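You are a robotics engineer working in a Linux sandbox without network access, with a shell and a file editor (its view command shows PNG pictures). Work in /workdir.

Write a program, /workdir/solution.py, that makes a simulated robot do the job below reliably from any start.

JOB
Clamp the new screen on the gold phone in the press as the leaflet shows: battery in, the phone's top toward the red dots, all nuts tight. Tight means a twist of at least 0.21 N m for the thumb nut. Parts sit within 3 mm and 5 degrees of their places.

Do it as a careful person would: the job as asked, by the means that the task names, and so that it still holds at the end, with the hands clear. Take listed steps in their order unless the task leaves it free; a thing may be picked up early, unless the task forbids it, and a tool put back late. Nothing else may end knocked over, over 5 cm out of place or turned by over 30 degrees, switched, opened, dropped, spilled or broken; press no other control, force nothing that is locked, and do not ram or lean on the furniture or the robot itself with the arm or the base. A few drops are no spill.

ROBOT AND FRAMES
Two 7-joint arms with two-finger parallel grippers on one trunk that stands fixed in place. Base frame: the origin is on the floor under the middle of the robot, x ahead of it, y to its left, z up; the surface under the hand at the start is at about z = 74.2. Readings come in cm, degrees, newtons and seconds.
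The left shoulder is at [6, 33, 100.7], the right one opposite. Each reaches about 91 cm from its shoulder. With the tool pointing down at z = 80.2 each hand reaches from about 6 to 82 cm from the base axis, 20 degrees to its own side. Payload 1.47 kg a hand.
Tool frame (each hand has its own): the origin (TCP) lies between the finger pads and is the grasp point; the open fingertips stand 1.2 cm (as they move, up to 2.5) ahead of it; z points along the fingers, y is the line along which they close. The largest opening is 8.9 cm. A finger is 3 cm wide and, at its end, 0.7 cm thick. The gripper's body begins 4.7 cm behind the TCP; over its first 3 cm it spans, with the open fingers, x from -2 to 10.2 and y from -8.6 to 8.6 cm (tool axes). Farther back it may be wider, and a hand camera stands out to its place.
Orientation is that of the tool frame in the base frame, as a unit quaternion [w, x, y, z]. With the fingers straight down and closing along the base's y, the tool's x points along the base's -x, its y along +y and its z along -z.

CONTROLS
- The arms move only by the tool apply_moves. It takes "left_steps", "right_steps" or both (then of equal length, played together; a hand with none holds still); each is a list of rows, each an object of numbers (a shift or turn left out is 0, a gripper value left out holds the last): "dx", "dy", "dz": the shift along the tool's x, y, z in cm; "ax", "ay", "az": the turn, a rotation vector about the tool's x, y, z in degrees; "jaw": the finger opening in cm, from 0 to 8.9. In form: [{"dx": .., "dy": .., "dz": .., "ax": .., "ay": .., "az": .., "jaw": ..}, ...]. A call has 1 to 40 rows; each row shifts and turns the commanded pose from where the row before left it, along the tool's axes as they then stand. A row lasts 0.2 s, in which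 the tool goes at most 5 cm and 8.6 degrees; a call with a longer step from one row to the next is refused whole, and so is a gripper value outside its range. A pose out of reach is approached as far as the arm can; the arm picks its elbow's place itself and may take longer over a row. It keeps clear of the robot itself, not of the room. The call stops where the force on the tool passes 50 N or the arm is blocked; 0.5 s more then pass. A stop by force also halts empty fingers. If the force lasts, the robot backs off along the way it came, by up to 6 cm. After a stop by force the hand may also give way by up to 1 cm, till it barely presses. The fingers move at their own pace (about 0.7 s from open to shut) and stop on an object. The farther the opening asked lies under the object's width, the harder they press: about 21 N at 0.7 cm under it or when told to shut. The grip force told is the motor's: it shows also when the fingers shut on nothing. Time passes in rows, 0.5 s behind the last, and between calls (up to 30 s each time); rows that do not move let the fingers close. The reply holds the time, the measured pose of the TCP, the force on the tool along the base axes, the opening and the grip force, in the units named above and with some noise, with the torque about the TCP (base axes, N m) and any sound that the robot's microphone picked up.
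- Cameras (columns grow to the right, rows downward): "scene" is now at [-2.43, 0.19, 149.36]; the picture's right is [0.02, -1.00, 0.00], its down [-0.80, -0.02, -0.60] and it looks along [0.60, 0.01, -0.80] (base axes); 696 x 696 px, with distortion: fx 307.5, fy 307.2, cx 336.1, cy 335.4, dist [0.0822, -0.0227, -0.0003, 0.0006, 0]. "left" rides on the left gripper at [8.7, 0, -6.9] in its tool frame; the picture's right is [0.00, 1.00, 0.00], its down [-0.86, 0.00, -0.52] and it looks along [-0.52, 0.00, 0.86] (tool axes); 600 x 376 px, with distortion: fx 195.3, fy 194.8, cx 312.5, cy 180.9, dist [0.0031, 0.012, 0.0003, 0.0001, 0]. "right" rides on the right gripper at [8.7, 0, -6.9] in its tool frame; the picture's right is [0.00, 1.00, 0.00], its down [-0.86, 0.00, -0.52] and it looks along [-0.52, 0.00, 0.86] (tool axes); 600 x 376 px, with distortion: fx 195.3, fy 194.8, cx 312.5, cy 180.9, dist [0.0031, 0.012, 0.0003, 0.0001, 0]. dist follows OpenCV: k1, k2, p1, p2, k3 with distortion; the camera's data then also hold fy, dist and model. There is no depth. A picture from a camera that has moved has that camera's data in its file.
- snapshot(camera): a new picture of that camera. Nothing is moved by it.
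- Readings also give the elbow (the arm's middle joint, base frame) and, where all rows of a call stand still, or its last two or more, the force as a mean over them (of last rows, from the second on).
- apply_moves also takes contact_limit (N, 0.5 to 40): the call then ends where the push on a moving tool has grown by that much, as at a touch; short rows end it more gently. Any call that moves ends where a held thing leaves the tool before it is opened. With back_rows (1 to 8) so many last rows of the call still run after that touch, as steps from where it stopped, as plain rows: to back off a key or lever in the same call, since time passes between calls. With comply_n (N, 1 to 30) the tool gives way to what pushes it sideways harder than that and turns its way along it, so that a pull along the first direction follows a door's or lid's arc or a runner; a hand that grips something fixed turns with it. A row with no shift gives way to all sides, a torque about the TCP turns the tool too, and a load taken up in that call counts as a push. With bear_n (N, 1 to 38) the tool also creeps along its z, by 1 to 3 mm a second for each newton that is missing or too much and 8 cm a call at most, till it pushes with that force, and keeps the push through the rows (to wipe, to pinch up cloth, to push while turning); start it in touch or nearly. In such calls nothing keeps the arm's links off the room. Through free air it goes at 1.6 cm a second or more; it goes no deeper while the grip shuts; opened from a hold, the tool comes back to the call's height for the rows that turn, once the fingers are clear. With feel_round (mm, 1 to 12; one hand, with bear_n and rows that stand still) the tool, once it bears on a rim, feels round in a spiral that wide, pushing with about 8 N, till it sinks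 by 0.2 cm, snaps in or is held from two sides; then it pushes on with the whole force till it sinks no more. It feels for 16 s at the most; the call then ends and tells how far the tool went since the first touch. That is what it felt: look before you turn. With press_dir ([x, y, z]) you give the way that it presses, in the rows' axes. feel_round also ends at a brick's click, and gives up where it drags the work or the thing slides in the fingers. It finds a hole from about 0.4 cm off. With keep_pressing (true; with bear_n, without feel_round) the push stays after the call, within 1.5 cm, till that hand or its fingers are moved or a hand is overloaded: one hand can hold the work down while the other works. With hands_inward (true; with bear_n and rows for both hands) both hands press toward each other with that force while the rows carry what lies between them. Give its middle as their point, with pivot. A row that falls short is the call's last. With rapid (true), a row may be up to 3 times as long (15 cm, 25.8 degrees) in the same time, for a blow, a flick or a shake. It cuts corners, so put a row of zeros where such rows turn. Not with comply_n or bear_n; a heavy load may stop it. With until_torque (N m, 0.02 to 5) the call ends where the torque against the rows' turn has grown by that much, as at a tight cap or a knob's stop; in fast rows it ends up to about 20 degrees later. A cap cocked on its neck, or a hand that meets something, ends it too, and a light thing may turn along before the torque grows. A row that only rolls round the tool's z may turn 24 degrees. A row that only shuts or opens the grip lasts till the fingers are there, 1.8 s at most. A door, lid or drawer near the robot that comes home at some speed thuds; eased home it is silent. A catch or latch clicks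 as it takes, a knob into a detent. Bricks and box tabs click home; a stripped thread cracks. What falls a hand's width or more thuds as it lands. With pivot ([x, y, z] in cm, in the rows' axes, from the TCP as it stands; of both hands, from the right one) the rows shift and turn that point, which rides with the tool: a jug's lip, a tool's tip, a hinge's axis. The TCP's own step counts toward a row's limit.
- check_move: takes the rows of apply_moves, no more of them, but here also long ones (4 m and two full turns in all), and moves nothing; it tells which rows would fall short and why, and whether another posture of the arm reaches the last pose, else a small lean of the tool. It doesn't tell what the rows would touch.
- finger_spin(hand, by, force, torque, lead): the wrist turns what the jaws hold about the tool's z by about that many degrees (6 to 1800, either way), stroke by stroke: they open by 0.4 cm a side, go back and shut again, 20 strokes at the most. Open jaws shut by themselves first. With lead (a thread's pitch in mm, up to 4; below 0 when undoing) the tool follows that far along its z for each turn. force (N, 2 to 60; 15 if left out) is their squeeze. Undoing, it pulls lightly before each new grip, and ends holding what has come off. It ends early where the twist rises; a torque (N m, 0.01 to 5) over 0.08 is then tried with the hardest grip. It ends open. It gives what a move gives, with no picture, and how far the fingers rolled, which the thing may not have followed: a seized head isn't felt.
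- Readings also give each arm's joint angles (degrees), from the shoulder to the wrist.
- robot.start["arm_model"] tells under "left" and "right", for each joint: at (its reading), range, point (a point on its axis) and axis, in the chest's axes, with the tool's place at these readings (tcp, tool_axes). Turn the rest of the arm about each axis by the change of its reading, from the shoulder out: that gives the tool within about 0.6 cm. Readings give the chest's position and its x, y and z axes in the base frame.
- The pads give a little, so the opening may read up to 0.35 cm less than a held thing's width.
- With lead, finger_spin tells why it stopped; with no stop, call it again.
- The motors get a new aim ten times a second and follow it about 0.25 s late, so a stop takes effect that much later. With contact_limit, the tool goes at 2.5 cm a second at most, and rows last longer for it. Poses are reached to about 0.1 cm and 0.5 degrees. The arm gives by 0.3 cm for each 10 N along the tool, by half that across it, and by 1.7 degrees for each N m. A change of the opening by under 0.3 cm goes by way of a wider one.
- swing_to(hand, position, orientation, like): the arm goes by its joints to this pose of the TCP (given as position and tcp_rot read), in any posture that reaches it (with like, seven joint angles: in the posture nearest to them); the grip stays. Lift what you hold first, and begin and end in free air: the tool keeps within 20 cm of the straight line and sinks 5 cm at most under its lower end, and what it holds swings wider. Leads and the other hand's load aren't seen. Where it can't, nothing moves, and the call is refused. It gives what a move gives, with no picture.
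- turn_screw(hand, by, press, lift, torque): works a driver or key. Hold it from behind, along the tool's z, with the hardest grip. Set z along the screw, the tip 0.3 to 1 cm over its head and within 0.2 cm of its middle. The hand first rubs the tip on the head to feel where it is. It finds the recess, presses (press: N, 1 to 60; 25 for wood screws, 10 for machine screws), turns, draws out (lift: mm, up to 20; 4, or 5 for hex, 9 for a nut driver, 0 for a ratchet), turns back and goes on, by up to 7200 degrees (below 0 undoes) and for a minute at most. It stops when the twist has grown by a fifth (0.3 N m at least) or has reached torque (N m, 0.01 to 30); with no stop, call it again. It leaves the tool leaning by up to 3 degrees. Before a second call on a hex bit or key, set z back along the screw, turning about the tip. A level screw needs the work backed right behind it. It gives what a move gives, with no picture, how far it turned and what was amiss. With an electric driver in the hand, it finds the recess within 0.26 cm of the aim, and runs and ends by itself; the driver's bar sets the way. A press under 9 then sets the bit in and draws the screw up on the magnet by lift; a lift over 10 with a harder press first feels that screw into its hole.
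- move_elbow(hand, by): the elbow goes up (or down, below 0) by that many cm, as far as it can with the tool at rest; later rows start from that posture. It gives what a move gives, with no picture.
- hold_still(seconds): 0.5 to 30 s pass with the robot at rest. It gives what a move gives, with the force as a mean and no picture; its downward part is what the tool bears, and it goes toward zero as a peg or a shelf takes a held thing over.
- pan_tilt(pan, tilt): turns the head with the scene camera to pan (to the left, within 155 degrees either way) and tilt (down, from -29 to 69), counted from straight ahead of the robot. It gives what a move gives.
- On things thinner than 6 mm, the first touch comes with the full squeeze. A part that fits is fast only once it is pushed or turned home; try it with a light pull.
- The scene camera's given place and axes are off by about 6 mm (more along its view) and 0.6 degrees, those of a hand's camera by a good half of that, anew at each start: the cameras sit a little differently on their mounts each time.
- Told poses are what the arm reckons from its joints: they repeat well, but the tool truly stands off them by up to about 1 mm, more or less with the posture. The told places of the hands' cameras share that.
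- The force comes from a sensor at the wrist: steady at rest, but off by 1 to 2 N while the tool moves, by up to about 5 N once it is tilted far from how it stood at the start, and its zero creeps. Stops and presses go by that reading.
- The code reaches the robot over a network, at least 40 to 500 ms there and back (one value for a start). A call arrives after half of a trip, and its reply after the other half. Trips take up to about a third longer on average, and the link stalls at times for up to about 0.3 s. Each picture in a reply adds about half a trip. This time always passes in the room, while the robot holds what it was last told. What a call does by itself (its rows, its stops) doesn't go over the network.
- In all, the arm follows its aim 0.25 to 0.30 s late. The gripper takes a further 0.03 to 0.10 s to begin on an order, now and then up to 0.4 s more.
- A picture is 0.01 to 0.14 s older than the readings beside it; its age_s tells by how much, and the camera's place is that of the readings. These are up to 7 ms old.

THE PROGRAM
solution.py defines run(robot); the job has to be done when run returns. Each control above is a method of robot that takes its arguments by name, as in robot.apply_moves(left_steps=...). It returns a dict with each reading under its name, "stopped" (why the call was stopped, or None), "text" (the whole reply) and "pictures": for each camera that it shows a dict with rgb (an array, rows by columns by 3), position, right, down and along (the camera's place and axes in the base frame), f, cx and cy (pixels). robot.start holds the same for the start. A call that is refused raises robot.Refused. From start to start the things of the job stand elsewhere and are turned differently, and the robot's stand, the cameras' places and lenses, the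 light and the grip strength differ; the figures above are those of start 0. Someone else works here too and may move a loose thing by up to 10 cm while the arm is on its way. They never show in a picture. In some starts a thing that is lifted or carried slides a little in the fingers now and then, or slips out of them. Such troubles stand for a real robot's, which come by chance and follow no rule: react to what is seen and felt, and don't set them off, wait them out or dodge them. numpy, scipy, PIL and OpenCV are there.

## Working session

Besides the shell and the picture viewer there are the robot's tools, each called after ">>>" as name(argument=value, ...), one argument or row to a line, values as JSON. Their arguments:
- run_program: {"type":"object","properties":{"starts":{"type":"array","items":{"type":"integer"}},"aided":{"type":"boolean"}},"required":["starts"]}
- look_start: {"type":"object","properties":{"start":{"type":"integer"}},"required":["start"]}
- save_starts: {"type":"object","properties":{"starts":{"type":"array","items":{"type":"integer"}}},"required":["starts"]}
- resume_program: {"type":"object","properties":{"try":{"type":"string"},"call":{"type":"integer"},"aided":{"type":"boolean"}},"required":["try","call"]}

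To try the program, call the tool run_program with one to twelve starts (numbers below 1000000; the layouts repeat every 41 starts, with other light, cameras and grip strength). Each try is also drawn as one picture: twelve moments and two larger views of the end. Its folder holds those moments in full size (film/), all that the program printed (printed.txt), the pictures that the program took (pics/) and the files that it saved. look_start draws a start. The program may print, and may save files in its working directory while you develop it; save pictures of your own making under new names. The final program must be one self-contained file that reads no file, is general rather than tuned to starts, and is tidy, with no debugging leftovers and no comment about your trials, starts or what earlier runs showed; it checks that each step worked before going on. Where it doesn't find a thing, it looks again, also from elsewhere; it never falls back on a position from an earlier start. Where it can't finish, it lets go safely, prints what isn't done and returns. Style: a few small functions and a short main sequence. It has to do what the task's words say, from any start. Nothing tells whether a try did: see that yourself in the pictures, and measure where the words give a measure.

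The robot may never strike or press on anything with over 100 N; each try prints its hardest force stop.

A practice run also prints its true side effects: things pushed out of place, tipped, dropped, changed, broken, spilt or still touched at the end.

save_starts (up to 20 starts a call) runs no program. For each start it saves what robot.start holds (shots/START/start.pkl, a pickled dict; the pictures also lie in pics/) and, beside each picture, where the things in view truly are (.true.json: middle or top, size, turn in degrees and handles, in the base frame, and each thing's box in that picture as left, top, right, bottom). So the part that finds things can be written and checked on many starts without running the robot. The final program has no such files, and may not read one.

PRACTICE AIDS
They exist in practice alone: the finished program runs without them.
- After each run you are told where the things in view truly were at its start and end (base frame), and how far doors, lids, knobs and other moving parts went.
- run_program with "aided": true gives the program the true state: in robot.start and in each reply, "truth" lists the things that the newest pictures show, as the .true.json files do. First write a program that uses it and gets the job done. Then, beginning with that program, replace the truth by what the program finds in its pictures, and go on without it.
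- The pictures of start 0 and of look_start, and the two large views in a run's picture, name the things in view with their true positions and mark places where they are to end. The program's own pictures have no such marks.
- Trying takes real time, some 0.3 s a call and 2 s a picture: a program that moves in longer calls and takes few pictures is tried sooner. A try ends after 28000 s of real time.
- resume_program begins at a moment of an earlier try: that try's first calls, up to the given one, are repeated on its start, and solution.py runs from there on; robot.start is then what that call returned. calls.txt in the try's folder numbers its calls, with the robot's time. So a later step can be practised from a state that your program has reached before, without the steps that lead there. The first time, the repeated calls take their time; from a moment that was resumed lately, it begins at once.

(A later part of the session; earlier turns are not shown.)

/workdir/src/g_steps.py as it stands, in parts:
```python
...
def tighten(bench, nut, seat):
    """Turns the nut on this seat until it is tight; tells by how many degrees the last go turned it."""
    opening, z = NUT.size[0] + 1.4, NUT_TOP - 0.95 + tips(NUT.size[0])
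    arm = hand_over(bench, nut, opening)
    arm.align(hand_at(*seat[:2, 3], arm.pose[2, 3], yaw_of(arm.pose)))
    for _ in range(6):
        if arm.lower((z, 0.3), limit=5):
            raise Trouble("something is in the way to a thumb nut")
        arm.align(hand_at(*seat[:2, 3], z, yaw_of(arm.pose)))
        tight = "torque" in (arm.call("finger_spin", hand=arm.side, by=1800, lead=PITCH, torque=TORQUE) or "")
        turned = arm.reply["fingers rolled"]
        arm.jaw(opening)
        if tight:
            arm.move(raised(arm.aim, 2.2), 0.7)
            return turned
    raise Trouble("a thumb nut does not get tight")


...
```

>>> run_program(
  starts=[0,1,2,4,5,6,7,8,9,12,15,19],
)

```text
start 0: the program ran to its end; ended at 3340 s after 654 calls; force stops 0; side effects: none; picture: runs/020_start0/film.png
truly, at the start (base frame, cm): end stop middle [44.5, -17.6, 75.3], turned 128.0 degrees; end stop middle [61.4, -27.8, 75.3], turned 56.0 degrees; silicone pad middle [52.6, 19.8, 75.7], turned -88.0 degrees; silicone pad middle [68.6, 20.5, 75.7], turned -88.0 degrees; open phone middle [52.3, 28.8, 75.8], turned -88.0 degrees; flat battery pack middle [51.9, 37.8, 75.7], turned -88.0 degrees; new screen middle [68.2, 29.5, 75.6], turned -88.0 degrees; press plate middle [67.9, 38.4, 76.0], turned -88.0 degrees; clamp bar middle [51.1, -9.4, 74.8], turned -177.0 degrees; clamp bar middle [62.8, -14.1, 74.8], turned -83.0 degrees; rubber buffer middle [42.5, -26.8, 74.5], turned -136.0 degrees; rubber buffer middle [39.5, 3.3, 74.5], turned -31.0 degrees; rubber buffer middle [49.2, -3.0, 74.7], turned 153.0 degrees; rubber buffer middle [54.6, -23.3, 74.7], turned 118.0 degrees; thumb nut middle [81.6, -24.0, 74.7], turned 103.0 degrees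; thumb nut middle [74.4, 4.6, 74.9], turned 148.0 degrees
truly, at the end (base frame, cm): end stop middle [64.9, 4.5, 76.5], turned -90.0 degrees; end stop middle [51.1, 4.5, 76.5], turned 90.0 degrees; silicone pad middle [58.0, 4.5, 75.6], turned -90.0 degrees; silicone pad middle [57.9, 4.5, 77.1], turned -90.0 degrees; open phone middle [58.1, 4.5, 76.2], turned -90.0 degrees; new screen middle [58.1, 4.5, 76.7], turned -90.0 degrees; press plate middle [58.1, 4.5, 77.8], turned -90.0 degrees; clamp bar middle [61.8, 4.6, 78.9], turned -90.0 degrees; clamp bar middle [54.2, 4.6, 78.9], turned -90.0 degrees; rubber buffer middle [54.3, 9.4, 80.0], turned -122.0 degrees; rubber buffer middle [54.3, -0.3, 80.0], turned 7.0 degrees; rubber buffer middle [61.9, 9.4, 80.0], turned 87.0 degrees; rubber buffer middle [61.8, -0.2, 80.0], turned 128.0 degrees; thumb nut middle [54.2, 9.3, 81.2], turned -141.0 degrees; thumb nut middle [61.8, 9.3, 81.2], turned -127.0 degrees; thumb nut middle [54.2, -0.3, 81.2], turned -100.0 degrees
  !! tighten: a thumb nut does not get tight
Trying again: a thumb nut does not get tight
 found thumb nut [ 3.82 -4.83  6.6  -2.46  2.37] 0.87 call 490
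  !! tighten: a thumb nut does not get tight
The job is not done: a thumb nut does not get tight
The right hand is not back: no free way for the right hand
end call 654 real 3975

start 1: the program ran to its end; ended at 2891 s after 656 calls; force stops 0; side effects: none; picture: runs/020_start1/film.png
truly, at the start (base frame, cm): end stop middle [37.5, -30.5, 75.1], turned -34.0 degrees; end stop middle [66.8, -20.2, 75.3], turned -56.0 degrees; silicone pad middle [51.0, 16.1, 75.7], turned -93.0 degrees; silicone pad middle [67.0, 15.4, 75.7], turned -93.0 degrees; open phone middle [51.4, 25.1, 75.8], turned -93.0 degrees; flat battery pack middle [51.8, 34.1, 75.7], turned -93.0 degrees; new screen middle [67.4, 24.4, 75.6], turned -93.0 degrees; press plate middle [67.8, 33.4, 76.0], turned -93.0 degrees; clamp bar middle [40.4, -17.3, 74.7], turned 1.0 degrees; clamp bar middle [57.3, -17.8, 74.8], turned 56.0 degrees; rubber buffer middle [45.1, -30.1, 74.6], turned -120.0 degrees; rubber buffer middle [49.2, -41.1, 74.7], turned -71.0 degrees; rubber buffer middle [43.4, 3.5, 74.5], turned 38.0 degrees; rubber buffer middle [74.8, -23.3, 74.7], turned -28.0 degrees; thumb nut middle [37.8, 1.7, 74.7], turned 42.0 degrees; thumb nut middle [73.8, -7.4, 74.9], turned -110.0 degrees
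truly, at the end (base frame, cm): end stop middle [51.1, -0.5, 76.5], turned 90.0 degrees; end stop middle [64.9, -0.5, 76.5], turned -90.0 degrees; silicone pad middle [58.0, -0.5, 75.6], turned -90.0 degrees; silicone pad middle [58.1, -0.5, 77.1], turned -90.0 degrees; open phone middle [58.0, -0.5, 76.2], turned -90.0 degrees; press plate middle [58.1, -0.5, 77.8], turned -90.0 degrees; clamp bar middle [54.2, -0.4, 78.9], turned 90.0 degrees; clamp bar middle [61.9, -0.4, 78.9], turned 90.0 degrees; rubber buffer middle [54.3, -5.2, 80.0], turned -98.0 degrees; rubber buffer middle [54.3, 4.3, 80.0], turned -144.0 degrees; rubber buffer middle [61.8, -5.4, 80.0], turned -3.0 degrees; thumb nut middle [54.2, 4.3, 81.2], turned 109.0 degrees; thumb nut middle [61.8, -5.3, 81.2], turned -25.0 degrees; thumb nut middle [54.2, -5.3, 81.2], turned -45.0 degrees; thumb nut middle [61.8, 4.3, 81.2], turned -74.0 degrees; green mended phone middle [50.0, -49.1, 82.2], turned -180.0 degrees
end call 656 real 3547

start 2: the program ran to its end; ended at 3121 s after 712 calls; force stops 0; side effects: none; picture: runs/020_start2/film.png
truly, at the start (base frame, cm): end stop middle [51.8, -17.6, 75.3], turned -40.0 degrees; end stop middle [46.3, 3.0, 75.1], turned -126.0 degrees; silicone pad middle [53.3, 17.4, 75.7], turned -99.0 degrees; silicone pad middle [69.1, 14.9, 75.7], turned -99.0 degrees; open phone middle [54.7, 26.3, 75.7], turned -99.0 degrees; flat battery pack middle [56.1, 35.1, 75.6], turned -99.0 degrees; new screen middle [70.5, 23.8, 75.6], turned -99.0 degrees; press plate middle [71.9, 32.7, 76.0], turned -99.0 degrees; clamp bar middle [37.8, -20.5, 74.6], turned -8.0 degrees; clamp bar middle [74.8, -9.5, 74.8], turned -80.0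 degrees; rubber buffer middle [51.2, -33.6, 74.7], turned 173.0 degrees; rubber buffer middle [56.6, -35.3, 74.7], turned 8.0 degrees; rubber buffer middle [56.3, -26.5, 74.7], turned 117.0 degrees; rubber buffer middle [35.2, -26.5, 74.5], turned 135.0 degrees; thumb nut middle [64.7, -28.4, 74.9], turned 77.0 degrees; thumb nut middle [60.9, -14.4, 74.9], turned 37.0 degrees
truly, at the end (base frame, cm): end stop middle [56.1, -0.5, 76.5], turned 90.0 degrees; end stop middle [69.9, -0.5, 76.5], turned -90.0 degrees; silicone pad middle [63.1, -0.5, 77.1], turned -90.0 degrees; press plate middle [63.0, -0.5, 77.8], turned -90.0 degrees; clamp bar middle [59.2, -0.4, 78.9], turned 90.0 degrees; clamp bar middle [66.7, -0.5, 78.9], turned -90.0 degrees; rubber buffer middle [59.2, -5.2, 80.0], turned 173.0 degrees; rubber buffer middle [66.7, -5.3, 80.0], turned 26.0 degrees; rubber buffer middle [66.8, 4.2, 80.0], turned 24.0 degrees; rubber buffer middle [59.2, 4.4, 80.0], turned 144.0 degrees; thumb nut middle [59.2, -5.3, 81.2], turned 153.0 degrees; thumb nut middle [66.8, 4.3, 81.2], turned 115.0 degrees; thumb nut middle [66.8, -5.3, 81.2], turned 3.0 degrees; thumb nut middle [59.2, 4.3, 81.2], turned 119.0 degrees; green mended phone middle [55.0, -49.0, 82.2], turned -180.0 degrees; parts board middle [62.6, 25.0, 74.8], turned -99.0 degrees
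  !! insert: the rubber buffer does not go in
Trying again: the rubber buffer does not go in
 found rubber buffer [ -9.84 -14.89  -0.1   -0.98  16.88] 0.78 call 336
  !! insert: the rubber buffer has moved in the fingers
Trying again: the rubber buffer has moved in the fingers
 found rubber buffer [ -9.62 -14.81  -0.1    1.55   6.98] 0.77 call 361
  !! tighten: a thumb nut does not get tight
The job is not done: a thumb nut does not get tight
end call 712 real 3806

start 4: the program ran to its end; ended at 3628 s after 699 calls; force stops 0; side effects: none; picture: runs/020_start4/film.png
truly, at the start (base frame, cm): end stop middle [51.3, -10.3, 75.3], turned -52.0 degrees; end stop middle [57.7, -23.4, 75.3], turned -31.0 degrees; silicone pad middle [48.0, 16.4, 75.7], turned -67.0 degrees; silicone pad middle [62.7, 22.7, 75.7], turned -67.0 degrees; open phone middle [44.4, 24.6, 75.7], turned -67.0 degrees; flat battery pack middle [40.9, 32.9, 75.6], turned -67.0 degrees; new screen middle [59.1, 30.9, 75.6], turned -67.0 degrees; press plate middle [55.6, 39.2, 75.9], turned -67.0 degrees; clamp bar middle [38.2, 2.0, 74.6], turned 63.0 degrees; clamp bar middle [35.9, -15.0, 74.6], turned 114.0 degrees; rubber buffer middle [72.5, 1.2, 74.7], turned 79.0 degrees; rubber buffer middle [65.7, -19.3, 74.7], turned -160.0 degrees; rubber buffer middle [43.1, -14.7, 74.5], turned -102.0 degrees; rubber buffer middle [64.8, -13.5, 74.7], turned -90.0 degrees; thumb nut middle [74.3, -8.5, 74.9], turned -61.0 degrees; thumb nut middle [71.0, -24.0, 74.9], turned 170.0 degrees
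truly, at the end (base frame, cm): end stop middle [64.9, 4.5, 76.5], turned -90.0 degrees; end stop middle [51.1, 4.5, 76.5], turned 90.0 degrees; press plate middle [58.1, 4.5, 77.8], turned -90.0 degrees; clamp bar middle [61.8, 4.6, 78.9], turned 90.0 degrees; clamp bar middle [54.2, 4.4, 78.9], turned 90.0 degrees; rubber buffer middle [61.8, 9.3, 80.0], turned 79.0 degrees; rubber buffer middle [61.8, -0.2, 80.0], turned -144.0 degrees; rubber buffer middle [54.3, 9.3, 80.0], turned -100.0 degrees; rubber buffer middle [54.3, -0.2, 80.0], turned -97.0 degrees; thumb nut middle [54.2, -0.3, 81.2], turned 22.0 degrees; thumb nut middle [54.2, 9.3, 81.2], turned -98.0 degrees; thumb nut middle [61.8, -0.3, 81.2], turned 104.0 degrees; thumb nut middle [61.8, 9.3, 81.2], turned -15.0 degrees; green mended phone middle [50.0, -44.0, 82.2], turned -180.0 degrees; purple mended phone middle [54.0, -44.0, 82.2], turned -180.0 degrees; parts board middle [51.8, 27.8, 74.8], turned -67.0 degrees
end call 699 real 4381

start 5: the program ran to its end; ended at 1484 s after 558 calls; force stops 0; side effects: none; picture: runs/020_start5/film.png
truly, at the start (base frame, cm): end stop middle [48.8, -21.0, 75.3], turned -157.0 degrees; end stop middle [45.7, -10.7, 75.1], turned 27.0 degrees; silicone pad middle [50.7, 15.1, 75.7], turned -79.0 degrees; silicone pad middle [66.3, 18.3, 75.7], turned -78.0 degrees; open phone middle [48.9, 23.9, 75.7], turned -79.0 degrees; flat battery pack middle [47.1, 32.7, 75.6], turned -78.0 degrees; new screen middle [64.5, 27.1, 75.6], turned -78.0 degrees; press plate middle [62.8, 35.9, 76.0], turned -78.0 degrees; clamp bar middle [62.6, -18.5, 74.8], turned 98.0 degrees; clamp bar middle [71.6, -31.3, 74.8], turned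 35.0 degrees; rubber buffer middle [43.7, -35.6, 74.5], turned 149.0 degrees; rubber buffer middle [84.4, -31.3, 74.5], turned 45.0 degrees; rubber buffer middle [52.3, 7.9, 74.7], turned -28.0 degrees; rubber buffer middle [79.7, -13.2, 74.7], turned 5.0 degrees; thumb nut middle [55.9, -9.2, 74.9], turned 99.0 degrees; thumb nut middle [70.3, -17.6, 74.9], turned -21.0 degrees
truly, at the end (base frame, cm): end stop middle [56.2, -0.5, 76.5], turned 90.0 degrees; end stop middle [69.9, -0.5, 76.5], turned -90.0 degrees; silicone pad middle [63.1, -0.5, 77.1], turned -90.0 degrees; new screen middle [63.0, -0.6, 76.7], turned -90.0 degrees; press plate middle [63.0, -0.5, 77.8], turned -90.0 degrees; clamp bar middle [66.8, -0.4, 78.9], turned -90.0 degrees; clamp bar middle [59.2, -0.4, 78.9], turned 90.0 degrees; rubber buffer middle [59.3, 4.4, 80.0], turned 174.0 degrees; rubber buffer middle [66.8, -5.3, 80.0], turned 50.0 degrees; rubber buffer middle [66.8, 4.3, 80.0], turned -38.0 degrees; rubber buffer middle [59.1, -5.2, 80.0], turned 22.0 degrees; thumb nut middle [59.2, -5.3, 81.2], turned -178.0 degrees; thumb nut middle [66.8, -5.3, 81.2], turned 64.0 degrees; thumb nut middle [29.3, -8.3, 74.7], turned 49.0 degrees; thumb nut middle [66.8, 4.3, 81.2], turned 62.0 degrees; green mended phone middle [55.0, -49.0, 82.2], turned -180.0 degrees
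  !! take: stopped in row 4 (right hand): the held thing left the tool; the commanded pose is now the measured one
Trying again: stopped in row 4 (right hand): the held thing left the tool; the commanded pose is now the measured one
 found rubber buffer [ 21.25 -30.97  -0.41 -12.57   3.37] 1.0 call 311
  !! insert: stopped in row 9 (left hand): the held thing left the tool; the commanded pose is now the measured one
Trying again: stopped in row 9 (left hand): the held thing left the tool; the commanded pose is now the measured one
 found thumb nut [-17.02  -9.87   0.06   1.31   0.54] 0.99 call 394
  !! insert: stopped in row 11 (right hand): the held thing left the tool; the commanded pose is now the measured one
Trying again: stopped in row 11 (right hand): the held thing left the tool; the commanded pose is now the measured one
 found thumb nut [-15.22  -5.2   -0.2   -2.62   6.28] 0.93 call 537
  !! insert: the right hand fell short
Trying again: the right hand fell short
Trying again: the right hand fell short
Trying again: the right hand fell short
Trying again: the right hand fell short
Trying again: the right hand fell short
Trying again: the right hand fell short
The job is not done: the thumb nut is not in place
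end call 558 real 1979

start 6: the program ran to its end; ended at 1894 s after 592 calls; force stops 0; side effects: none; picture: runs/020_start6/film.png
truly, at the start (base frame, cm): end stop middle [51.9, -19.2, 75.3], turned -87.0 degrees; end stop middle [62.5, -22.5, 75.3], turned -21.0 degrees; silicone pad middle [42.3, 29.7, 75.6], turned -83.0 degrees; silicone pad middle [58.2, 31.5, 75.7], turned -83.0 degrees; open phone middle [41.3, 38.6, 75.7], turned -83.0 degrees; flat battery pack middle [40.3, 47.6, 75.6], turned -83.0 degrees; new screen middle [57.2, 40.5, 75.6], turned -83.0 degrees; press plate middle [56.1, 49.4, 76.0], turned -83.0 degrees; clamp bar middle [66.3, 2.6, 74.8], turned -125.0 degrees; clamp bar middle [27.9, 0.3, 74.6], turned -109.0 degrees; rubber buffer middle [41.3, 9.9, 74.5], turned 112.0 degrees; rubber buffer middle [57.1, -3.3, 74.7], turned 138.0 degrees; rubber buffer middle [42.6, -8.5, 74.5], turned -127.0 degrees; rubber buffer middle [43.7, 2.8, 74.5], turned 142.0 degrees; thumb nut middle [67.1, -11.5, 74.9], turned 165.0 degrees; thumb nut middle [59.2, -9.6, 74.9], turned 33.0 degrees
truly, at the end (base frame, cm): end stop middle [64.9, 14.5, 76.5], turned -90.0 degrees; end stop middle [51.1, 14.5, 76.5], turned 90.0 degrees; silicone pad middle [58.0, 14.5, 77.1], turned -90.0 degrees; new screen middle [58.0, 14.4, 76.7], turned -90.0 degrees; press plate middle [58.0, 14.5, 77.8], turned -90.0 degrees; clamp bar middle [61.8, 14.4, 78.9], turned 90.0 degrees; clamp bar middle [54.1, 14.5, 78.9], turned -90.0 degrees; rubber buffer middle [61.9, 19.2, 80.0], turned 126.0 degrees; rubber buffer middle [61.9, 9.8, 80.0], turned 136.0 degrees; rubber buffer middle [54.1, 19.2, 80.0], turned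 154.0 degrees; thumb nut middle [61.8, 9.7, 81.2], turned -114.0 degrees; thumb nut middle [54.2, 9.7, 81.2], turned 115.0 degrees; thumb nut middle [61.8, 19.3, 81.2], turned 175.0 degrees; thumb nut middle [54.2, 19.3, 81.2], turned -78.0 degrees; green mended phone middle [50.0, -34.0, 82.2], turned -180.0 degrees; purple mended phone middle [54.0, -34.0, 82.2], turned -180.0 degrees
end call 592 real 2508

start 7: the program ran to its end; ended at 1757 s after 571 calls; force stops 0; side effects: none; picture: runs/020_start7/film.png
truly, at the start (base frame, cm): end stop middle [47.0, -26.8, 75.3], turned 57.0 degrees; end stop middle [56.3, -36.3, 75.3], turned -22.0 degrees; silicone pad middle [44.9, 13.9, 75.6], turned -90.0 degrees; silicone pad middle [60.9, 14.0, 75.7], turned -90.0 degrees; open phone middle [44.8, 22.9, 75.7], turned -90.0 degrees; flat battery pack middle [44.8, 31.9, 75.6], turned -90.0 degrees; new screen middle [60.8, 23.0, 75.6], turned -90.0 degrees; press plate middle [60.8, 32.0, 76.0], turned -90.0 degrees; clamp bar middle [69.8, -17.3, 74.8], turned 40.0 degrees; clamp bar middle [71.1, -31.7, 74.8], turned -62.0 degrees; rubber buffer middle [43.6, 1.7, 74.5], turned -72.0 degrees; rubber buffer middle [59.4, -13.8, 74.7], turned -154.0 degrees; rubber buffer middle [39.2, -13.7, 74.5], turned 173.0 degrees; rubber buffer middle [54.8, -22.0, 74.7], turned -130.0 degrees; thumb nut middle [70.5, -4.5, 74.9], turned -29.0 degrees; thumb nut middle [50.6, -13.3, 74.9], turned 67.0 degrees
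truly, at the end (base frame, cm): end stop middle [64.9, -0.5, 76.5], turned -90.0 degrees; end stop middle [51.1, -0.5, 76.5], turned 90.0 degrees; press plate middle [58.0, -0.5, 77.8], turned -90.0 degrees; clamp bar middle [61.8, -0.4, 78.9], turned 90.0 degrees; clamp bar middle [54.3, -0.4, 78.9], turned 90.0 degrees; rubber buffer middle [54.3, -5.2, 80.0], turned -81.0 degrees; rubber buffer middle [61.9, 4.3, 80.0], turned -148.0 degrees; rubber buffer middle [54.3, 4.3, 80.0], turned 173.0 degrees; rubber buffer middle [61.8, -5.2, 80.0], turned -113.0 degrees; thumb nut middle [61.8, -5.3, 81.2], turned 38.0 degrees; thumb nut middle [54.2, -5.3, 81.2], turned 150.0 degrees; thumb nut middle [61.8, 4.3, 81.2], turned 146.0 degrees; thumb nut middle [54.2, 4.3, 81.2], turned -15.0 degrees; green mended phone middle [50.0, -49.0, 82.2], turned -180.0 degrees; purple mended phone middle [54.0, -49.0, 82.2], turned -180.0 degrees; parts board middle [52.8, 22.9, 74.8], turned -90.0 degrees
end call 571 real 2353

start 8: the program ran to its end; ended at 1991 s after 654 calls; force stops 0; side effects: none; picture: runs/020_start8/film.png
truly, at the start (base frame, cm): end stop middle [39.4, -0.1, 75.1], turned 43.0 degrees; end stop middle [62.9, -33.3, 75.3], turned -173.0 degrees; silicone pad middle [55.1, 16.5, 75.7], turned -66.0 degrees; silicone pad middle [69.7, 22.9, 75.7], turned -66.0 degrees; open phone middle [51.5, 24.7, 75.8], turned -66.0 degrees; flat battery pack middle [47.8, 33.0, 75.6], turned -66.0 degrees; new screen middle [66.1, 31.2, 75.6], turned -66.0 degrees; press plate middle [62.5, 39.4, 75.9], turned -66.0 degrees; clamp bar middle [40.8, -23.8, 74.6], turned -111.0 degrees; clamp bar middle [78.7, -34.2, 74.8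], turned -162.0 degrees; rubber buffer middle [40.6, -7.3, 74.5], turned -180.0 degrees; rubber buffer middle [61.6, -26.5, 74.7], turned 139.0 degrees; rubber buffer middle [48.6, -27.5, 74.5], turned -176.0 degrees; rubber buffer middle [49.9, -13.5, 74.6], turned -56.0 degrees; thumb nut middle [71.1, -3.6, 74.9], turned -22.0 degrees; thumb nut middle [76.7, -4.0, 74.9], turned 37.0 degrees
truly, at the end (base frame, cm): end stop middle [69.9, 4.5, 76.5], turned -90.0 degrees; end stop middle [56.1, 4.5, 76.5], turned 90.0 degrees; silicone pad middle [63.0, 4.5, 77.1], turned -90.0 degrees; new screen middle [63.1, 4.5, 76.7], turned -90.0 degrees; press plate middle [63.0, 4.6, 77.8], turned -90.0 degrees; clamp bar middle [66.8, 4.5, 78.9], turned 90.0 degrees; clamp bar middle [59.2, 4.6, 78.9], turned -90.0 degrees; rubber buffer middle [59.3, -0.3, 80.0], turned 176.0 degrees; rubber buffer middle [66.9, -0.3, 80.0], turned 155.0 degrees; rubber buffer middle [59.2, 9.2, 80.0], turned -159.0 degrees; rubber buffer middle [66.8, 9.3, 80.0], turned -42.0 degrees; thumb nut middle [66.8, 9.3, 81.2], turned 1.0 degrees; thumb nut middle [59.2, 9.3, 81.2], turned 122.0 degrees; thumb nut middle [59.2, -0.3, 81.2], turned -172.0 degrees; thumb nut middle [66.8, -0.3, 81.2], turned 125.0 degrees; green mended phone middle [55.0, -44.0, 82.2], turned -180.0 degrees
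  !! take: the end stop is not where it was seen
Trying again: the end stop is not where it was seen
 found end stop [ -26.64    2.12    0.86 -132.54    0.27] 0.98 call 64
  !! take: something is in the way to the end stop
Trying again: something is in the way to the end stop
 found end stop [ -0.2  -38.45   1.18   6.97   0.9 ] 0.98 call 101
end call 654 real 2493

start 9: the program ran to its end; ended at 337 s after 186 calls; force stops 0; side effects: none; picture: runs/020_start9/film.png
truly, at the start (base frame, cm): end stop middle [86.5, -25.6, 75.1], turned -131.0 degrees; end stop middle [61.6, -18.7, 75.3], turned -129.0 degrees; silicone pad middle [47.9, 20.5, 75.7], turned -77.0 degrees; silicone pad middle [63.5, 24.0, 75.7], turned -77.0 degrees; open phone middle [46.0, 29.2, 75.7], turned -77.0 degrees; flat battery pack middle [44.0, 38.0, 75.6], turned -77.0 degrees; new screen middle [61.6, 32.8, 75.6], turned -77.0 degrees; press plate middle [59.6, 41.5, 76.0], turned -77.0 degrees; clamp bar middle [69.5, -3.5, 74.8], turned 76.0 degrees; clamp bar middle [70.4, -18.6, 74.8], turned 113.0 degrees; rubber buffer middle [37.4, 6.4, 74.5], turned -131.0 degrees; rubber buffer middle [69.1, -31.9, 74.7], turned 39.0 degrees; rubber buffer middle [41.5, -0.7, 74.5], turned 143.0 degrees; rubber buffer middle [77.5, -23.3, 74.7], turned -9.0 degrees; thumb nut middle [63.2, -29.0, 74.9], turned 116.0 degrees; thumb nut middle [62.8, -6.1, 74.9], turned 47.0 degrees
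truly, at the end (base frame, cm): end stop middle [86.5, -25.6, 75.1], turned -131.0 degrees; end stop middle [64.9, 4.6, 76.5], turned -90.0 degrees; silicone pad middle [47.9, 20.5, 75.7], turned -77.0 degrees; silicone pad middle [63.5, 24.0, 75.7], turned -77.0 degrees; open phone middle [46.0, 29.2, 75.7], turned -77.0 degrees; flat battery pack middle [44.0, 38.0, 75.6], turned -77.0 degrees; new screen middle [61.6, 32.8, 75.6], turned -77.0 degrees; press plate middle [59.6, 41.5, 76.0], turned -77.0 degrees; clamp bar middle [69.5, -3.5, 74.8], turned 76.0 degrees; clamp bar middle [70.4, -18.6, 74.8], turned 113.0 degrees; rubber buffer middle [37.4, 6.4, 74.5], turned -131.0 degrees; rubber buffer middle [69.1, -31.9, 74.7], turned 39.0 degrees; rubber buffer middle [41.5, -0.7, 74.5], turned 143.0 degrees; rubber buffer middle [77.5, -23.3, 74.7], turned -9.0 degrees; thumb nut middle [63.2, -29.0, 74.9], turned 116.0 degrees; thumb nut middle [62.8, -6.1, 74.9], turned 47.0 degrees
  !! take: something is in the way to the end stop
Trying again: something is in the way to the end stop
 found end stop [ 28.88 -30.64   0.89  48.64   1.92] 1.0 call 87
  !! take: something is in the way to the end stop
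Trying again: something is in the way to the end stop
 found end stop [ 28.88 -30.61   0.82  48.63   1.58] 1.0 call 102
  !! take: something is in the way to the end stop
Trying again: something is in the way to the end stop
 found end stop [ 28.88 -30.64   0.89  48.55   2.05] 1.0 call 117
  !! take: something is in the way to the end stop
Trying again: something is in the way to the end stop
 found end stop [ 28.88 -30.61   0.86  48.61   2.53] 1.0 call 132
  !! take: something is in the way to the end stop
Trying again: something is in the way to the end stop
 found end stop [ 28.87 -30.63   0.87  48.59   1.86] 1.0 call 146
  !! take: something is in the way to the end stop
Trying again: something is in the way to the end stop
 found end stop [ 28.87 -30.61   0.88  48.69   2.49] 1.0 call 160
  !! take: something is in the way to the end stop
Trying again: something is in the way to the end stop
 found end stop [ 28.88 -30.61   0.83  48.57   1.7 ] 1.0 call 174
  !! take: something is in the way to the end stop
Trying again: something is in the way to the end stop
The job is not done: the end stop is not in place
end call 186 real 500

start 12: the program ran to its end; ended at 4057 s after 711 calls; force stops 0; side effects: none; picture: runs/020_start12/film.png
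truly, at the start (base frame, cm): end stop middle [49.1, -2.4, 75.3], turned 77.0 degrees; end stop middle [42.3, -24.7, 75.3], turned 175.0 degrees; silicone pad middle [46.9, 22.0, 75.7], turned -80.0 degrees; silicone pad middle [62.6, 24.8, 75.7], turned -80.0 degrees; open phone middle [45.3, 30.9, 75.7], turned -80.0 degrees; flat battery pack middle [43.7, 39.7, 75.6], turned -80.0 degrees; new screen middle [61.0, 33.6, 75.6], turned -80.0 degrees; press plate middle [59.5, 42.5, 76.0], turned -80.0 degrees; clamp bar middle [78.7, -20.7, 74.8], turned -159.0 degrees; clamp bar middle [65.8, -5.9, 74.8], turned -58.0 degrees; rubber buffer middle [41.4, 5.7, 74.5], turned 143.0 degrees; rubber buffer middle [88.8, -18.7, 74.5], turned 119.0 degrees; rubber buffer middle [55.8, -3.7, 74.7], turned -136.0 degrees; rubber buffer middle [59.0, -20.1, 74.7], turned 150.0 degrees; thumb nut middle [71.8, 6.5, 74.9], turned -133.0 degrees; thumb nut middle [38.9, -7.7, 74.7], turned 3.0 degrees
truly, at the end (base frame, cm): end stop middle [64.9, 9.6, 76.5], turned -90.0 degrees; end stop middle [51.2, 9.5, 76.5], turned 90.0 degrees; silicone pad middle [58.0, 9.5, 77.1], turned -90.0 degrees; silicone pad middle [58.1, 9.5, 75.6], turned -90.0 degrees; open phone middle [58.0, 9.5, 76.2], turned -90.0 degrees; new screen middle [58.1, 9.5, 76.7], turned -90.0 degrees; press plate middle [58.0, 9.5, 77.8], turned -90.0 degrees; clamp bar middle [54.2, 9.5, 78.9], turned -90.0 degrees; clamp bar middle [61.8, 9.5, 78.9], turned 90.0 degrees; rubber buffer middle [54.2, 4.6, 80.0], turned 140.0 degrees; rubber buffer middle [54.2, 14.4, 80.0], turned 133.0 degrees; rubber buffer middle [61.9, 4.8, 80.0], turned 172.0 degrees; thumb nut middle [61.8, 14.3, 81.2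], turned -52.0 degrees; thumb nut middle [54.2, 4.7, 81.2], turned 89.0 degrees; thumb nut middle [61.8, 4.7, 81.2], turned 101.0 degrees; thumb nut middle [54.2, 14.3, 81.2], turned -42.0 degrees
  !! tighten: a thumb nut does not get tight
Trying again: a thumb nut does not get tight
 found thumb nut [ 3.79  4.79  6.58 -0.03  1.23] 0.82 call 404
  !! tighten: a thumb nut does not get tight
Trying again: a thumb nut does not get tight
 found thumb nut [ 3.8  -4.82  6.58  2.37  0.84] 0.88 call 503
end call 711 real 4788

start 15: the program ran to its end; ended at 2383 s after 750 calls; force stops 0; side effects: none; picture: runs/020_start15/film.png
truly, at the start (base frame, cm): end stop middle [61.1, -5.3, 75.3], turned 169.0 degrees; end stop middle [81.7, -15.5, 75.3], turned 7.0 degrees; silicone pad middle [53.9, 23.2, 75.7], turned -88.0 degrees; silicone pad middle [69.9, 23.8, 75.7], turned -88.0 degrees; open phone middle [53.6, 32.2, 75.7], turned -88.0 degrees; flat battery pack middle [53.3, 41.2, 75.6], turned -88.0 degrees; new screen middle [69.5, 32.8, 75.6], turned -88.0 degrees; press plate middle [69.2, 41.8, 76.0], turned -88.0 degrees; clamp bar middle [38.8, -7.6, 74.6], turned -96.0 degrees; clamp bar middle [54.4, -19.6, 74.8], turned 33.0 degrees; rubber buffer middle [45.3, 6.7, 74.5], turned -43.0 degrees; rubber buffer middle [74.8, 6.7, 74.7], turned 124.0 degrees; rubber buffer middle [75.7, -28.5, 74.6], turned 155.0 degrees; rubber buffer middle [47.6, -1.9, 74.5], turned -179.0 degrees; thumb nut middle [67.1, -15.9, 74.9], turned -4.0 degrees; thumb nut middle [77.4, -9.4, 74.9], turned -78.0 degrees
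truly, at the end (base frame, cm): end stop middle [69.9, 9.6, 76.5], turned -90.0 degrees; end stop middle [56.1, 9.5, 76.5], turned 90.0 degrees; silicone pad middle [63.0, 9.5, 77.1], turned -90.0 degrees; press plate middle [63.1, 9.6, 77.8], turned -90.0 degrees; clamp bar middle [59.3, 9.6, 78.9], turned -90.0 degrees; clamp bar middle [66.8, 9.6, 78.9], turned 90.0 degrees; rubber buffer middle [66.9, 4.7, 80.0], turned -45.0 degrees; rubber buffer middle [66.9, 14.4, 80.0], turned 124.0 degrees; rubber buffer middle [59.3, 14.4, 80.0], turned 95.0 degrees; thumb nut middle [59.2, 14.3, 81.2], turned 97.0 degrees; thumb nut middle [66.8, 4.7, 81.2], turned 15.0 degrees; thumb nut middle [66.8, 14.3, 81.2], turned -168.0 degrees; thumb nut middle [59.2, 4.7, 81.2], turned -155.0 degrees; green mended phone middle [55.0, -39.0, 82.2], turned -180.0 degrees; purple mended phone middle [59.0, -39.0, 82.2], turned -180.0 degrees; parts board middle [61.6, 32.5, 74.8], turned -88.0 degrees
  !! insert: the silicone pad does not go in
Trying again: the silicone pad does not go in
 found silicone pad [ 7.08 14.19  0.63  1.91  0.45] 1.0 call 187
Trying again: stopped in row 12 (right hand): the held thing left the tool; the commanded pose is now the measured one
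 found thumb nut [  0.39 -16.82   0.28   0.     1.7 ] 1.0 call 546
end call 750 real 3080

start 19: the program ran to its end; ended at 620 s after 377 calls; force stops 0; side effects: none; picture: runs/020_start19/film.png
truly, at the start (base frame, cm): end stop middle [56.0, -8.5, 75.3], turned -43.0 degrees; end stop middle [61.9, -28.1, 75.3], turned -8.0 degrees; silicone pad middle [45.0, 21.7, 75.7], turned -109.0 degrees; silicone pad middle [60.1, 16.4, 75.7], turned -109.0 degrees; open phone middle [47.9, 30.2, 75.8], turned -109.0 degrees; flat battery pack middle [50.9, 38.7, 75.7], turned -109.0 degrees; new screen middle [63.0, 24.9, 75.6], turned -109.0 degrees; press plate middle [66.0, 33.4, 76.0], turned -109.0 degrees; clamp bar middle [64.7, -15.4, 74.8], turned -88.0 degrees; clamp bar middle [71.6, -17.6, 74.8], turned -92.0 degrees; rubber buffer middle [71.3, -3.8, 74.7], turned -33.0 degrees; rubber buffer middle [58.1, -34.1, 74.7], turned -47.0 degrees; rubber buffer middle [38.5, -2.2, 74.5], turned 18.0 degrees; rubber buffer middle [86.6, -21.8, 74.5], turned 163.0 degrees; thumb nut middle [52.5, -20.3, 74.9], turned -157.0 degrees; thumb nut middle [65.4, -4.4, 74.9], turned 122.0 degrees
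truly, at the end (base frame, cm): end stop middle [64.9, 4.5, 76.5], turned -90.0 degrees; end stop middle [51.2, 4.5, 76.5], turned 90.0 degrees; silicone pad middle [58.0, 4.5, 77.1], turned -90.0 degrees; silicone pad middle [58.0, 4.5, 75.6], turned -90.0 degrees; open phone middle [58.0, 4.5, 76.2], turned -90.0 degrees; press plate middle [58.0, 4.5, 77.8], turned -90.0 degrees; clamp bar middle [61.8, 4.6, 78.9], turned -90.0 degrees; clamp bar middle [54.3, 4.5, 78.9], turned -90.0 degrees; rubber buffer middle [61.9, 9.3, 80.0], turned -35.0 degrees; rubber buffer middle [58.1, -34.1, 74.7], turned -47.0 degrees; rubber buffer middle [54.2, -0.2, 80.0], turned 14.0 degrees; rubber buffer middle [86.6, -21.8, 74.5], turned 163.0 degrees; thumb nut middle [52.5, -20.3, 74.9], turned -157.0 degrees; thumb nut middle [65.4, -4.4, 74.9], turned 122.0 degrees; thumb nut middle [76.4, -31.5, 74.9], turned 108.0 degrees; thumb nut middle [75.1, 7.1, 74.9], turned -8.0 degrees
  !! take: something is in the way to the rubber buffer
Trying again: something is in the way to the rubber buffer
 found rubber buffer [ 28.7  -26.24  -0.35 -10.29   3.39] 0.93 call 312
  !! take: the right hand fell short
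Trying again: the right hand fell short
 found rubber buffer [ 28.71 -26.26  -0.33 -13.21   2.5 ] 0.95 call 320
  !! take: the right hand fell short
Trying again: the right hand fell short
 found rubber buffer [ 28.68 -26.25  -0.48 -11.35   1.82] 0.97 call 328
  !! take: the right hand fell short
Trying again: the right hand fell short
 found rubber buffer [ 28.72 -26.28  -0.19  -8.78   1.84] 0.91 call 336
  !! take: something is in the way to the rubber buffer
Trying again: something is in the way to the rubber buffer
 found rubber buffer [ 28.69 -26.26  -0.41  -0.58   2.04] 0.9 call 346
  !! take: something is in the way to the rubber buffer
Trying again: something is in the way to the rubber buffer
 found rubber buffer [ 28.72 -26.26  -0.37  -9.65   7.93] 0.93 call 358
  !! take: something is in the way to the rubber buffer
Trying again: something is in the way to the rubber buffer
 found rubber buffer [ 28.73 -26.25  -0.29  -1.88   7.68] 0.91 call 369
  !! take: something is in the way to the rubber buffer
Trying again: something is in the way to the rubber buffer
The job is not done: the rubber buffer is not in place
end call 377 real 845
```

```bash
cd /workdir && for s in 0 2 4; do echo start $s; grep -A1 "finger_spin" runs/020_start$s/log.txt | grep -v "^--" | paste - - | sed -E 's/finger_spin[a-z<>_/]*//; s/STOP the twist at the wrist rose to the torque asked for/TORQ/; s/ +/ /g; s/F\[[^]]*\] T\[[^]]*\]//; s/.t.: [0-9.]+, //; s/fingers rolled/r/' | cut -c1-150 | head -40; done
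```

```text
start 0
 #383 t750 r [ 3.87 4.75 7.75 -118.74 0.62] w4.12 g0.0 	 {'r': 940.0, 'strokes': 6}
 #387 t814 r [ 3.88 4.77 7.77 -129.66 0.11] w4.12 g0.1 	 {'r': 910.0, 'strokes': 6}
 #390 t864 r [3.93 4.78 8.01 7.68 0.36] w4.16 g0.0  TORQ	 {'r': 402.0, 'strokes': 5}
 #421 t983 l [ -3.88 -4.8 7.86 138.66 0.41] w4.12 g0.1 	 {'r': 1010.0, 'strokes': 7}
 #426 t1046 l [ -3.89 -4.83 7.74 138.4 0.8 ] w4.12 g0.1 	 {'r': 900.0, 'strokes': 6}
 #429 t1113 l [ -3.89 -4.88 8.11 138.3 0.26] w4.12 g0.0 	 {'r': 720.0, 'strokes': 7}
 #433 t1178 l [ -3.93 -4.78 8.15 -32.28 0.34] w4.2 g0.0  TORQ	 {'r': 505.0, 'strokes': 7}
 #465 t1307 r [ 3.92 -4.81 7.71 -140.24 1.02] w4.12 g0.0 	 {'r': 960.0, 'strokes': 6}
 #469 t1370 r [ 3.88 -4.83 7.75 -140.61 0.81] w4.12 g0.1 	 {'r': 900.0, 'strokes': 6}
 #472 t1443 r [ 3.83 -4.78 8.09 -79.11 0.41] w4.16 g0.0  STOP it turns too hard, or the strokes slip, at about 0.27 N m	 {'r': 619.0, 'strokes': 8}
 #475 t1506 r [ 3.79 -4.87 8.07 -137.52 0.26] w4.16 g0.3 	 {'r': 780.0, 'strokes': 7}
 #480 t1570 r [ 3.78 -4.89 8.08 -136.54 0.46] w4.16 g0.1 	 {'r': 540.0, 'strokes': 7}
 #483 t1645 r [ 3.92 -4.75 8.02 72.52 0.7 ] w4.16 g0.2 	 {'r': 510.0, 'strokes': 8}
 #498 t1736 r [ 3.91 -4.67 8.05 71.95 0.7 ] w4.16 g0.1 	 {'r': 661.0, 'strokes': 8}
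 #501 t1798 r [ 3.84 -4.83 7.94 -138.9 0.62] w4.16 g0.0 	 {'r': 750.0, 'strokes': 8}
 #504 t1874 r [ 3.83 -4.81 8. -23.89 0.11] w4.16 g0.0  TORQ	 {'r': 785.0, 'strokes': 7}
 #543 t2012 r [ -3.74 4.76 7.71 -129.41 0.58] w4.16 g0.1 	 {'r': 950.0, 'strokes': 6}
 #548 t2076 r [ -3.68 4.82 7.74 -129.56 0.49] w4.16 g0.1 	 {'r': 900.0, 'strokes': 6}
 #551 t2118 r [ -3.71 4.8 8.07 -95.18 0. ] w4.16 g0.0  TORQ	 {'r': 326.0, 'strokes': 4}
 #564 t2152 l [ 3.77 4.74 8.14 -51.41 0.11] w4.16 g0.1  TORQ	 {'r': 38.0, 'strokes': 2}
 #573 t2235 r [ -3.72 -4.78 8.03 -120.07 0.26] w4.28 g0.1  TORQ	 {'r': 676.0, 'strokes': 7}
 #580 t2308 r [ 3.94 -4.65 8.04 -146.88 0.57] w4.2 g0.0 	 {'r': 521.0, 'strokes': 9}
 #583 t2374 r [ 3.83 -4.71 7.95 101.21 0.41] w4.16 g0.0 	 {'r': 532.0, 'strokes': 7}
 #588 t2449 r [ 3.91 -4.9 8.01 122.13 0.26] w4.16 g0.1  TORQ	 {'r': 538.0, 'strokes': 9}
 #596 t2534 l [ -3.76 4.72 8.08 145.8 0.62] w4.24 g0.2 	 {'r': 920.0, 'strokes': 8}
 #601 t2584 l [ -3.83 4.8 8.15 -72.09 0.32] w4.2 g0.0  TORQ	 {'r': 278.0, 'strokes': 5}
 #608 t2662 l [ 3.78 4.72 7.92 156.34 0.92] w4.16 g0.0 	 {'r': 910.0, 'strokes': 8}
 #613 t2738 l [ 3.78 4.8 8.1 -142.78 0.26] w4.16 g0.1 	 {'r': 659.0, 'strokes': 8}
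 #616 t2808 l [ 3.69 4.73 8.01 158.45 0.73] w4.16 g0.0 	 {'r': 960.0, 'strokes': 6}
 #619 t2836 l [ 3.8 4.73 8.1 -116.89 0.36] w4.16 g0.1  TORQ	 {'r': 105.0, 'strokes': 3}
 #627 t2889 r [ -3.71 -4.81 8.06 -33.48 0.16] w4.2 g0.1  TORQ	 {'r': 204.0, 'strokes': 5}
 #634 t2970 r [ 3.83 -4.79 8.03 97.96 0.16] w4.16 g0.2 	 {'r': 514.0, 'strokes': 9}
 #636 t3041 r [ 3.85 -4.83 7.88 -87.23 0.36] w4.16 g0.0 	 {'r': 966.0, 'strokes': 7}
 #641 t3111 r [ 3.86 -4.85 8.07 -21.32 0.87] w4.16 g0.1 	 {'r': 715.0, 'strokes': 6}
 #644 t3192 r [ 3.86 -4.88 8.09 95.44 0.36] w4.16 g0.1 	 {'r': 842.0, 'strokes': 9}
 #647 t3264 r [ 3.89 -4.95 8.09 -143.87 0.57] w4.16 g0.1 	 {'r': 960.0, 'strokes': 8}
 #652 t3337 r [ 3.77 -4.9 7.97 -143.4 0.47] w4.16 g0.1 	 {'r': 900.0, 'strokes': 6}
start 2
 #466 t867 l [ 3.81 4.72 7.92 156.32 0.23] w4.11 g0.0 	 {'r': 990.0, 'strokes': 7}
 #469 t929 l [ 3.78 4.77 7.85 165.97 0.72] w4.11 g0.1 	 {'r': 890.0, 'strokes': 6}
 #472 t1005 l [ 3.81 4.9 7.9 -71.84 0.11] w4.16 g0.1 	 {'r': 639.0, 'strokes': 8}
 #475 t1068 l [ 3.84 4.87 8.09 -102.8 0.23] w4.16 g0.1 	 {'r': 358.0, 'strokes': 8}
 #480 t1136 l [ 3.81 4.79 8.04 -48.65 0.26] w4.16 g0.0  TORQ	 {'r': 544.0, 'strokes': 8}
 #510 t1255 r [ -3.79 -4.79 7.77 -160.94 0.57] w4.11 g0.0 	 {'r': 980.0, 'strokes': 6}
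 #513 t1318 r [ -3.83 -4.78 7.94 -161.3 0.49] w4.16 g0.1 	 {'r': 900.0, 'strokes': 6}
 #516 t1403 r [ -3.77 -4.79 8.03 -93.75 0.41] w4.16 g0.1 	 {'r': 598.0, 'strokes': 9}
 #519 t1482 r [-3.76 -4.8 8.03 26.19 0.47] w4.16 g0.0 	 {'r': 727.0, 'strokes': 8}
 #522 t1498 r [ -3.79 -4.78 8.13 -10.27 0.26] w4.16 g0.0  TORQ	 {'r': 29.0, 'strokes': 2}
 #551 t1607 r [ 3.85 -4.75 7.71 -155.7 1.23] w4.16 g0.0 	 {'r': 960.0, 'strokes': 6}
 #555 t1671 r [ 3.81 -4.74 7.83 -156.15 0.51] w4.24 g0.1 	 {'r': 900.0, 'strokes': 6}
 #558 t1720 r [ 3.82 -4.72 8.01 105.91 0.16] w4.16 g0.1  TORQ	 {'r': 270.0, 'strokes': 6}
 #601 t1856 r [ -3.8 4.86 7.76 -150.61 1.18] w4.11 g0.0 	 {'r': 970.0, 'strokes': 6}
 #604 t1918 r [ -3.81 4.83 7.91 -150.98 0.47] w4.16 g0.0 	 {'r': 900.0, 'strokes': 6}
 #607 t1954 r [ -3.74 4.81 8.11 -11.08 0.36] w4.16 g0.1  TORQ	 {'r': 211.0, 'strokes': 4}
 #619 t2035 l [ 3.84 4.77 8.05 -105.41 0.23] w4.16 g0.1 	 {'r': 598.0, 'strokes': 7}
 #621 t2112 l [ 3.91 4.88 8. -109.93 0.16] w4.16 g0.0 	 {'r': 509.0, 'strokes': 9}
 #624 t2177 l [ 3.77 4.83 8.05 131.35 0.34] w4.16 g0.1 	 {'r': 451.0, 'strokes': 9}
 #626 t2252 l [3.88 4.76 7.99 7.89 0.16] w4.16 g0.2  TORQ	 {'r': 420.0, 'strokes': 9}
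 #639 t2300 r [-3.78 -4.78 8.11 -9.58 0.16] w4.16 g0.0  TORQ	 {'r': 199.0, 'strokes': 4}
 #649 t2339 r [ 3.82 -4.74 8.08 -14.53 0. ] w4.16 g0.0  TORQ	 {'r': 201.0, 'strokes': 4}
 #658 t2415 l [ -3.85 4.93 8.18 118.78 0. ] w4.21 g0.0 	 {'r': 204.0, 'strokes': 10}
 #663 t2487 l [ -3.76 4.77 8. -101.58 0.11] w4.24 g0.0 	 {'r': 579.0, 'strokes': 7}
 #665 t2556 l [ -3.74 4.77 7.96 -164.04 1.04] w4.16 g0.0 	 {'r': 290.0, 'strokes': 9}
 #669 t2571 l [ -3.78 4.75 8.1 -169.7 0.16] w4.16 g0.0  TORQ	 {'r': 0.0, 'strokes': 2}
 #678 t2664 l [ 3.88 4.82 8.04 -111.33 0. ] w4.16 g0.2 	 {'r': 599.0, 'strokes': 10}
 #681 t2694 l [ 3.86 4.8 8.12 -112.98 0.26] w4.16 g0.1  TORQ	 {'r': 176.0, 'strokes': 4}
 #691 t2778 r [ -3.77 -4.71 8.09 -102.12 0.67] w4.16 g0.0 	 {'r': 658.0, 'strokes': 8}
 #694 t2850 r [ -3.71 -4.78 8.05 -159.79 0.32] w4.16 g0.0 	 {'r': 960.0, 'strokes': 6}
 #697 t2916 r [ -3.72 -4.6 7.93 -161.3 0.32] w4.16 g0.1 	 {'r': 721.0, 'strokes': 6}
 #700 t2986 r [ -3.81 -4.73 8.03 -160.36 0.67] w4.16 g0.0 	 {'r': 900.0, 'strokes': 6}
 #703 t3049 r [ -3.76 -4.75 8.11 -164.07 0.41] w4.16 g0.1 	 {'r': 541.0, 'strokes': 7}
 #709 t3115 r [ -3.78 -4.79 8.01 -41.89 0.26] w4.16 g0.1 	 {'r': 418.0, 'strokes': 7}
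start 4
 #373 t662 r [ 3.71 4.86 7.82 -132.15 0.8 ] w4.12 g0.0 	 {'r': 950.0, 'strokes': 6}
 #376 t724 r [ 3.71 4.85 7.71 -132.15 0.49] w4.12 g0.0 	 {'r': 900.0, 'strokes': 6}
 #379 t798 r [ 3.7 4.91 8.15 -67.2 0.7 ] w4.12 g0.0 	 {'r': 656.0, 'strokes': 9}
 #383 t877 r [ 3.77 4.79 7.99 -52.77 0.83] w4.24 g0.1 	 {'r': 668.0, 'strokes': 9}
 #387 t955 r [ 3.7 4.8 8.21 61.71 0.95] w4.16 g0.0  TORQ	 {'r': 660.0, 'strokes': 9}
 #430 t1084 r [ -3.83 -4.72 7.78 -160.01 0.34] w4.12 g0.0 	 {'r': 980.0, 'strokes': 6}
 #433 t1145 r [ -3.84 -4.73 7.82 -160.35 0.47] w4.12 g0.0 	 {'r': 900.0, 'strokes': 6}
 #436 t1181 r [ -3.87 -4.7 8.19 -20.78 0.62] w4.16 g0.1  TORQ	 {'r': 216.0, 'strokes': 4}
 #469 t1291 r [ 3.62 -4.76 7.83 -150.14 1.13] w4.12 g0.1 	 {'r': 970.0, 'strokes': 6}
 #472 t1353 r [ 3.76 -4.72 7.84 -150.39 0.46] w4.12 g0.0 	 {'r': 900.0, 'strokes': 6}
 #475 t1425 r [ 3.78 -4.73 8.08 -24.06 0.77] w4.16 g0.0  TORQ	 {'r': 586.0, 'strokes': 8}
 #506 t1547 r [ -3.91 4.84 7.87 -139.44 0.72] w4.12 g0.0 	 {'r': 960.0, 'strokes': 6}
 #511 t1611 r [ -3.88 4.88 7.71 -139.7 0.34] w4.12 g0.1 	 {'r': 900.0, 'strokes': 6}
 #514 t1684 r [-3.86 4.94 8.12 70. 0.34] w4.16 g0.1  TORQ	 {'r': 614.0, 'strokes': 8}
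 #525 t1748 l [ 3.83 4.76 8.11 -28.93 0.16] w4.24 g0.1  TORQ	 {'r': 156.0, 'strokes': 6}
 #535 t1823 r [-3.8 -4.74 8.12 -5.32 0.23] w4.12 g0.1  TORQ	 {'r': 224.0, 'strokes': 8}
 #544 t1899 r [ 3.75 -4.87 7.96 66.44 0.11] w4.16 g0.0 	 {'r': 518.0, 'strokes': 8}
 #549 t1982 r [ 3.73 -4.74 8.04 -54.82 0.67] w4.16 g0.0 	 {'r': 852.0, 'strokes': 9}
 #552 t2043 r [ 3.78 -4.6 8.19 -153.7 0.41] w4.2 g0.1 	 {'r': 820.0, 'strokes': 6}
 #556 t2106 r [ 3.74 -4.77 8.04 -68.44 0.23] w4.2 g0.1  TORQ	 {'r': 603.0, 'strokes': 6}
 #564 t2186 l [ -3.8 4.79 7.96 145.48 0.57] w4.12 g0.0 	 {'r': 920.0, 'strokes': 7}
 #567 t2256 l [ -3.77 4.81 8.04 -52.29 0.41] w4.24 g0.0  TORQ	 {'r': 615.0, 'strokes': 7}
 #574 t2350 l [ 3.85 4.72 8.11 -28.1 0.46] w4.24 g0.1 	 {'r': 424.0, 'strokes': 11}
 #580 t2366 l [ 3.86 4.73 8.06 -31.4 0.16] w4.16 g0.0  TORQ	 {'r': 1.0, 'strokes': 2}
 #589 t2447 r [-3.86 -4.79 8.08 70.67 0.41] w4.16 g0.1 	 {'r': 533.0, 'strokes': 8}
 #592 t2460 r [-3.86 -4.71 8.08 64.06 0.23] w4.16 g0.2  TORQ	 {'r': 1.0, 'strokes': 2}
 #599 t2483 r [ 3.77 -4.76 8.05 -31.62 0. ] w4.28 g0.1  TORQ	 {'r': 48.0, 'strokes': 2}
 #611 t2538 l [ -3.74 4.66 8.06 -83.47 0.11] w4.16 g0.1  TORQ	 {'r': 237.0, 'strokes': 5}
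 #619 t2615 l [ 3.78 4.79 8.19 132.27 0.46] w4.2 g0.0 	 {'r': 414.0, 'strokes': 11}
 #623 t2678 l [ 3.81 4.76 8.05 150.13 0.16] w4.24 g0.1 	 {'r': 520.0, 'strokes': 7}
 #625 t2749 l [ 3.85 4.72 8.01 -88.98 0.73] w4.16 g0.1 	 {'r': 600.0, 'strokes': 7}
 #630 t2829 l [ 3.9 4.74 8.13 -10.77 0.11] w4.12 g0.2  TORQ	 {'r': 601.0, 'strokes': 9}
 #640 t2915 r [ -3.94 -4.76 8.2 -154.28 0.81] w4.2 g0.2 	 {'r': 1070.0, 'strokes': 7}
 #645 t2955 r [ -3.85 -4.74 8.06 -86.48 0.16] w4.28 g0.1  TORQ	 {'r': 290.0, 'strokes': 4}
 #653 t3032 r [ 3.94 -4.71 8.12 -176.84 0.36] w4.24 g0.2 	 {'r': 591.0, 'strokes': 9}
 #657 t3099 r [ 3.83 -4.58 8.04 -160.6 0.62] w4.12 g0.1 	 {'r': 701.0, 'strokes': 6}
 #661 t3174 r [ 3.76 -4.76 8.1 -59.48 0.34] w4.24 g0.0 	 {'r': 589.0, 'strokes': 8}
 #664 t3237 r [ 3.81 -4.74 8.09 -175.46 0.11] w4.16 g0.1 	 {'r': 452.0, 'strokes': 9}
 #667 t3298 r [ 3.8 -4.73 8.13 -32.93 0.57] w4.16 g0.1 	 {'r': 450.0, 'strokes': 6}
 #672 t3350 r [ 3.72 -4.68 8.25 -64.73 0.34] w4.16 g0.1  TORQ	 {'r': 387.0, 'strokes': 7}
```

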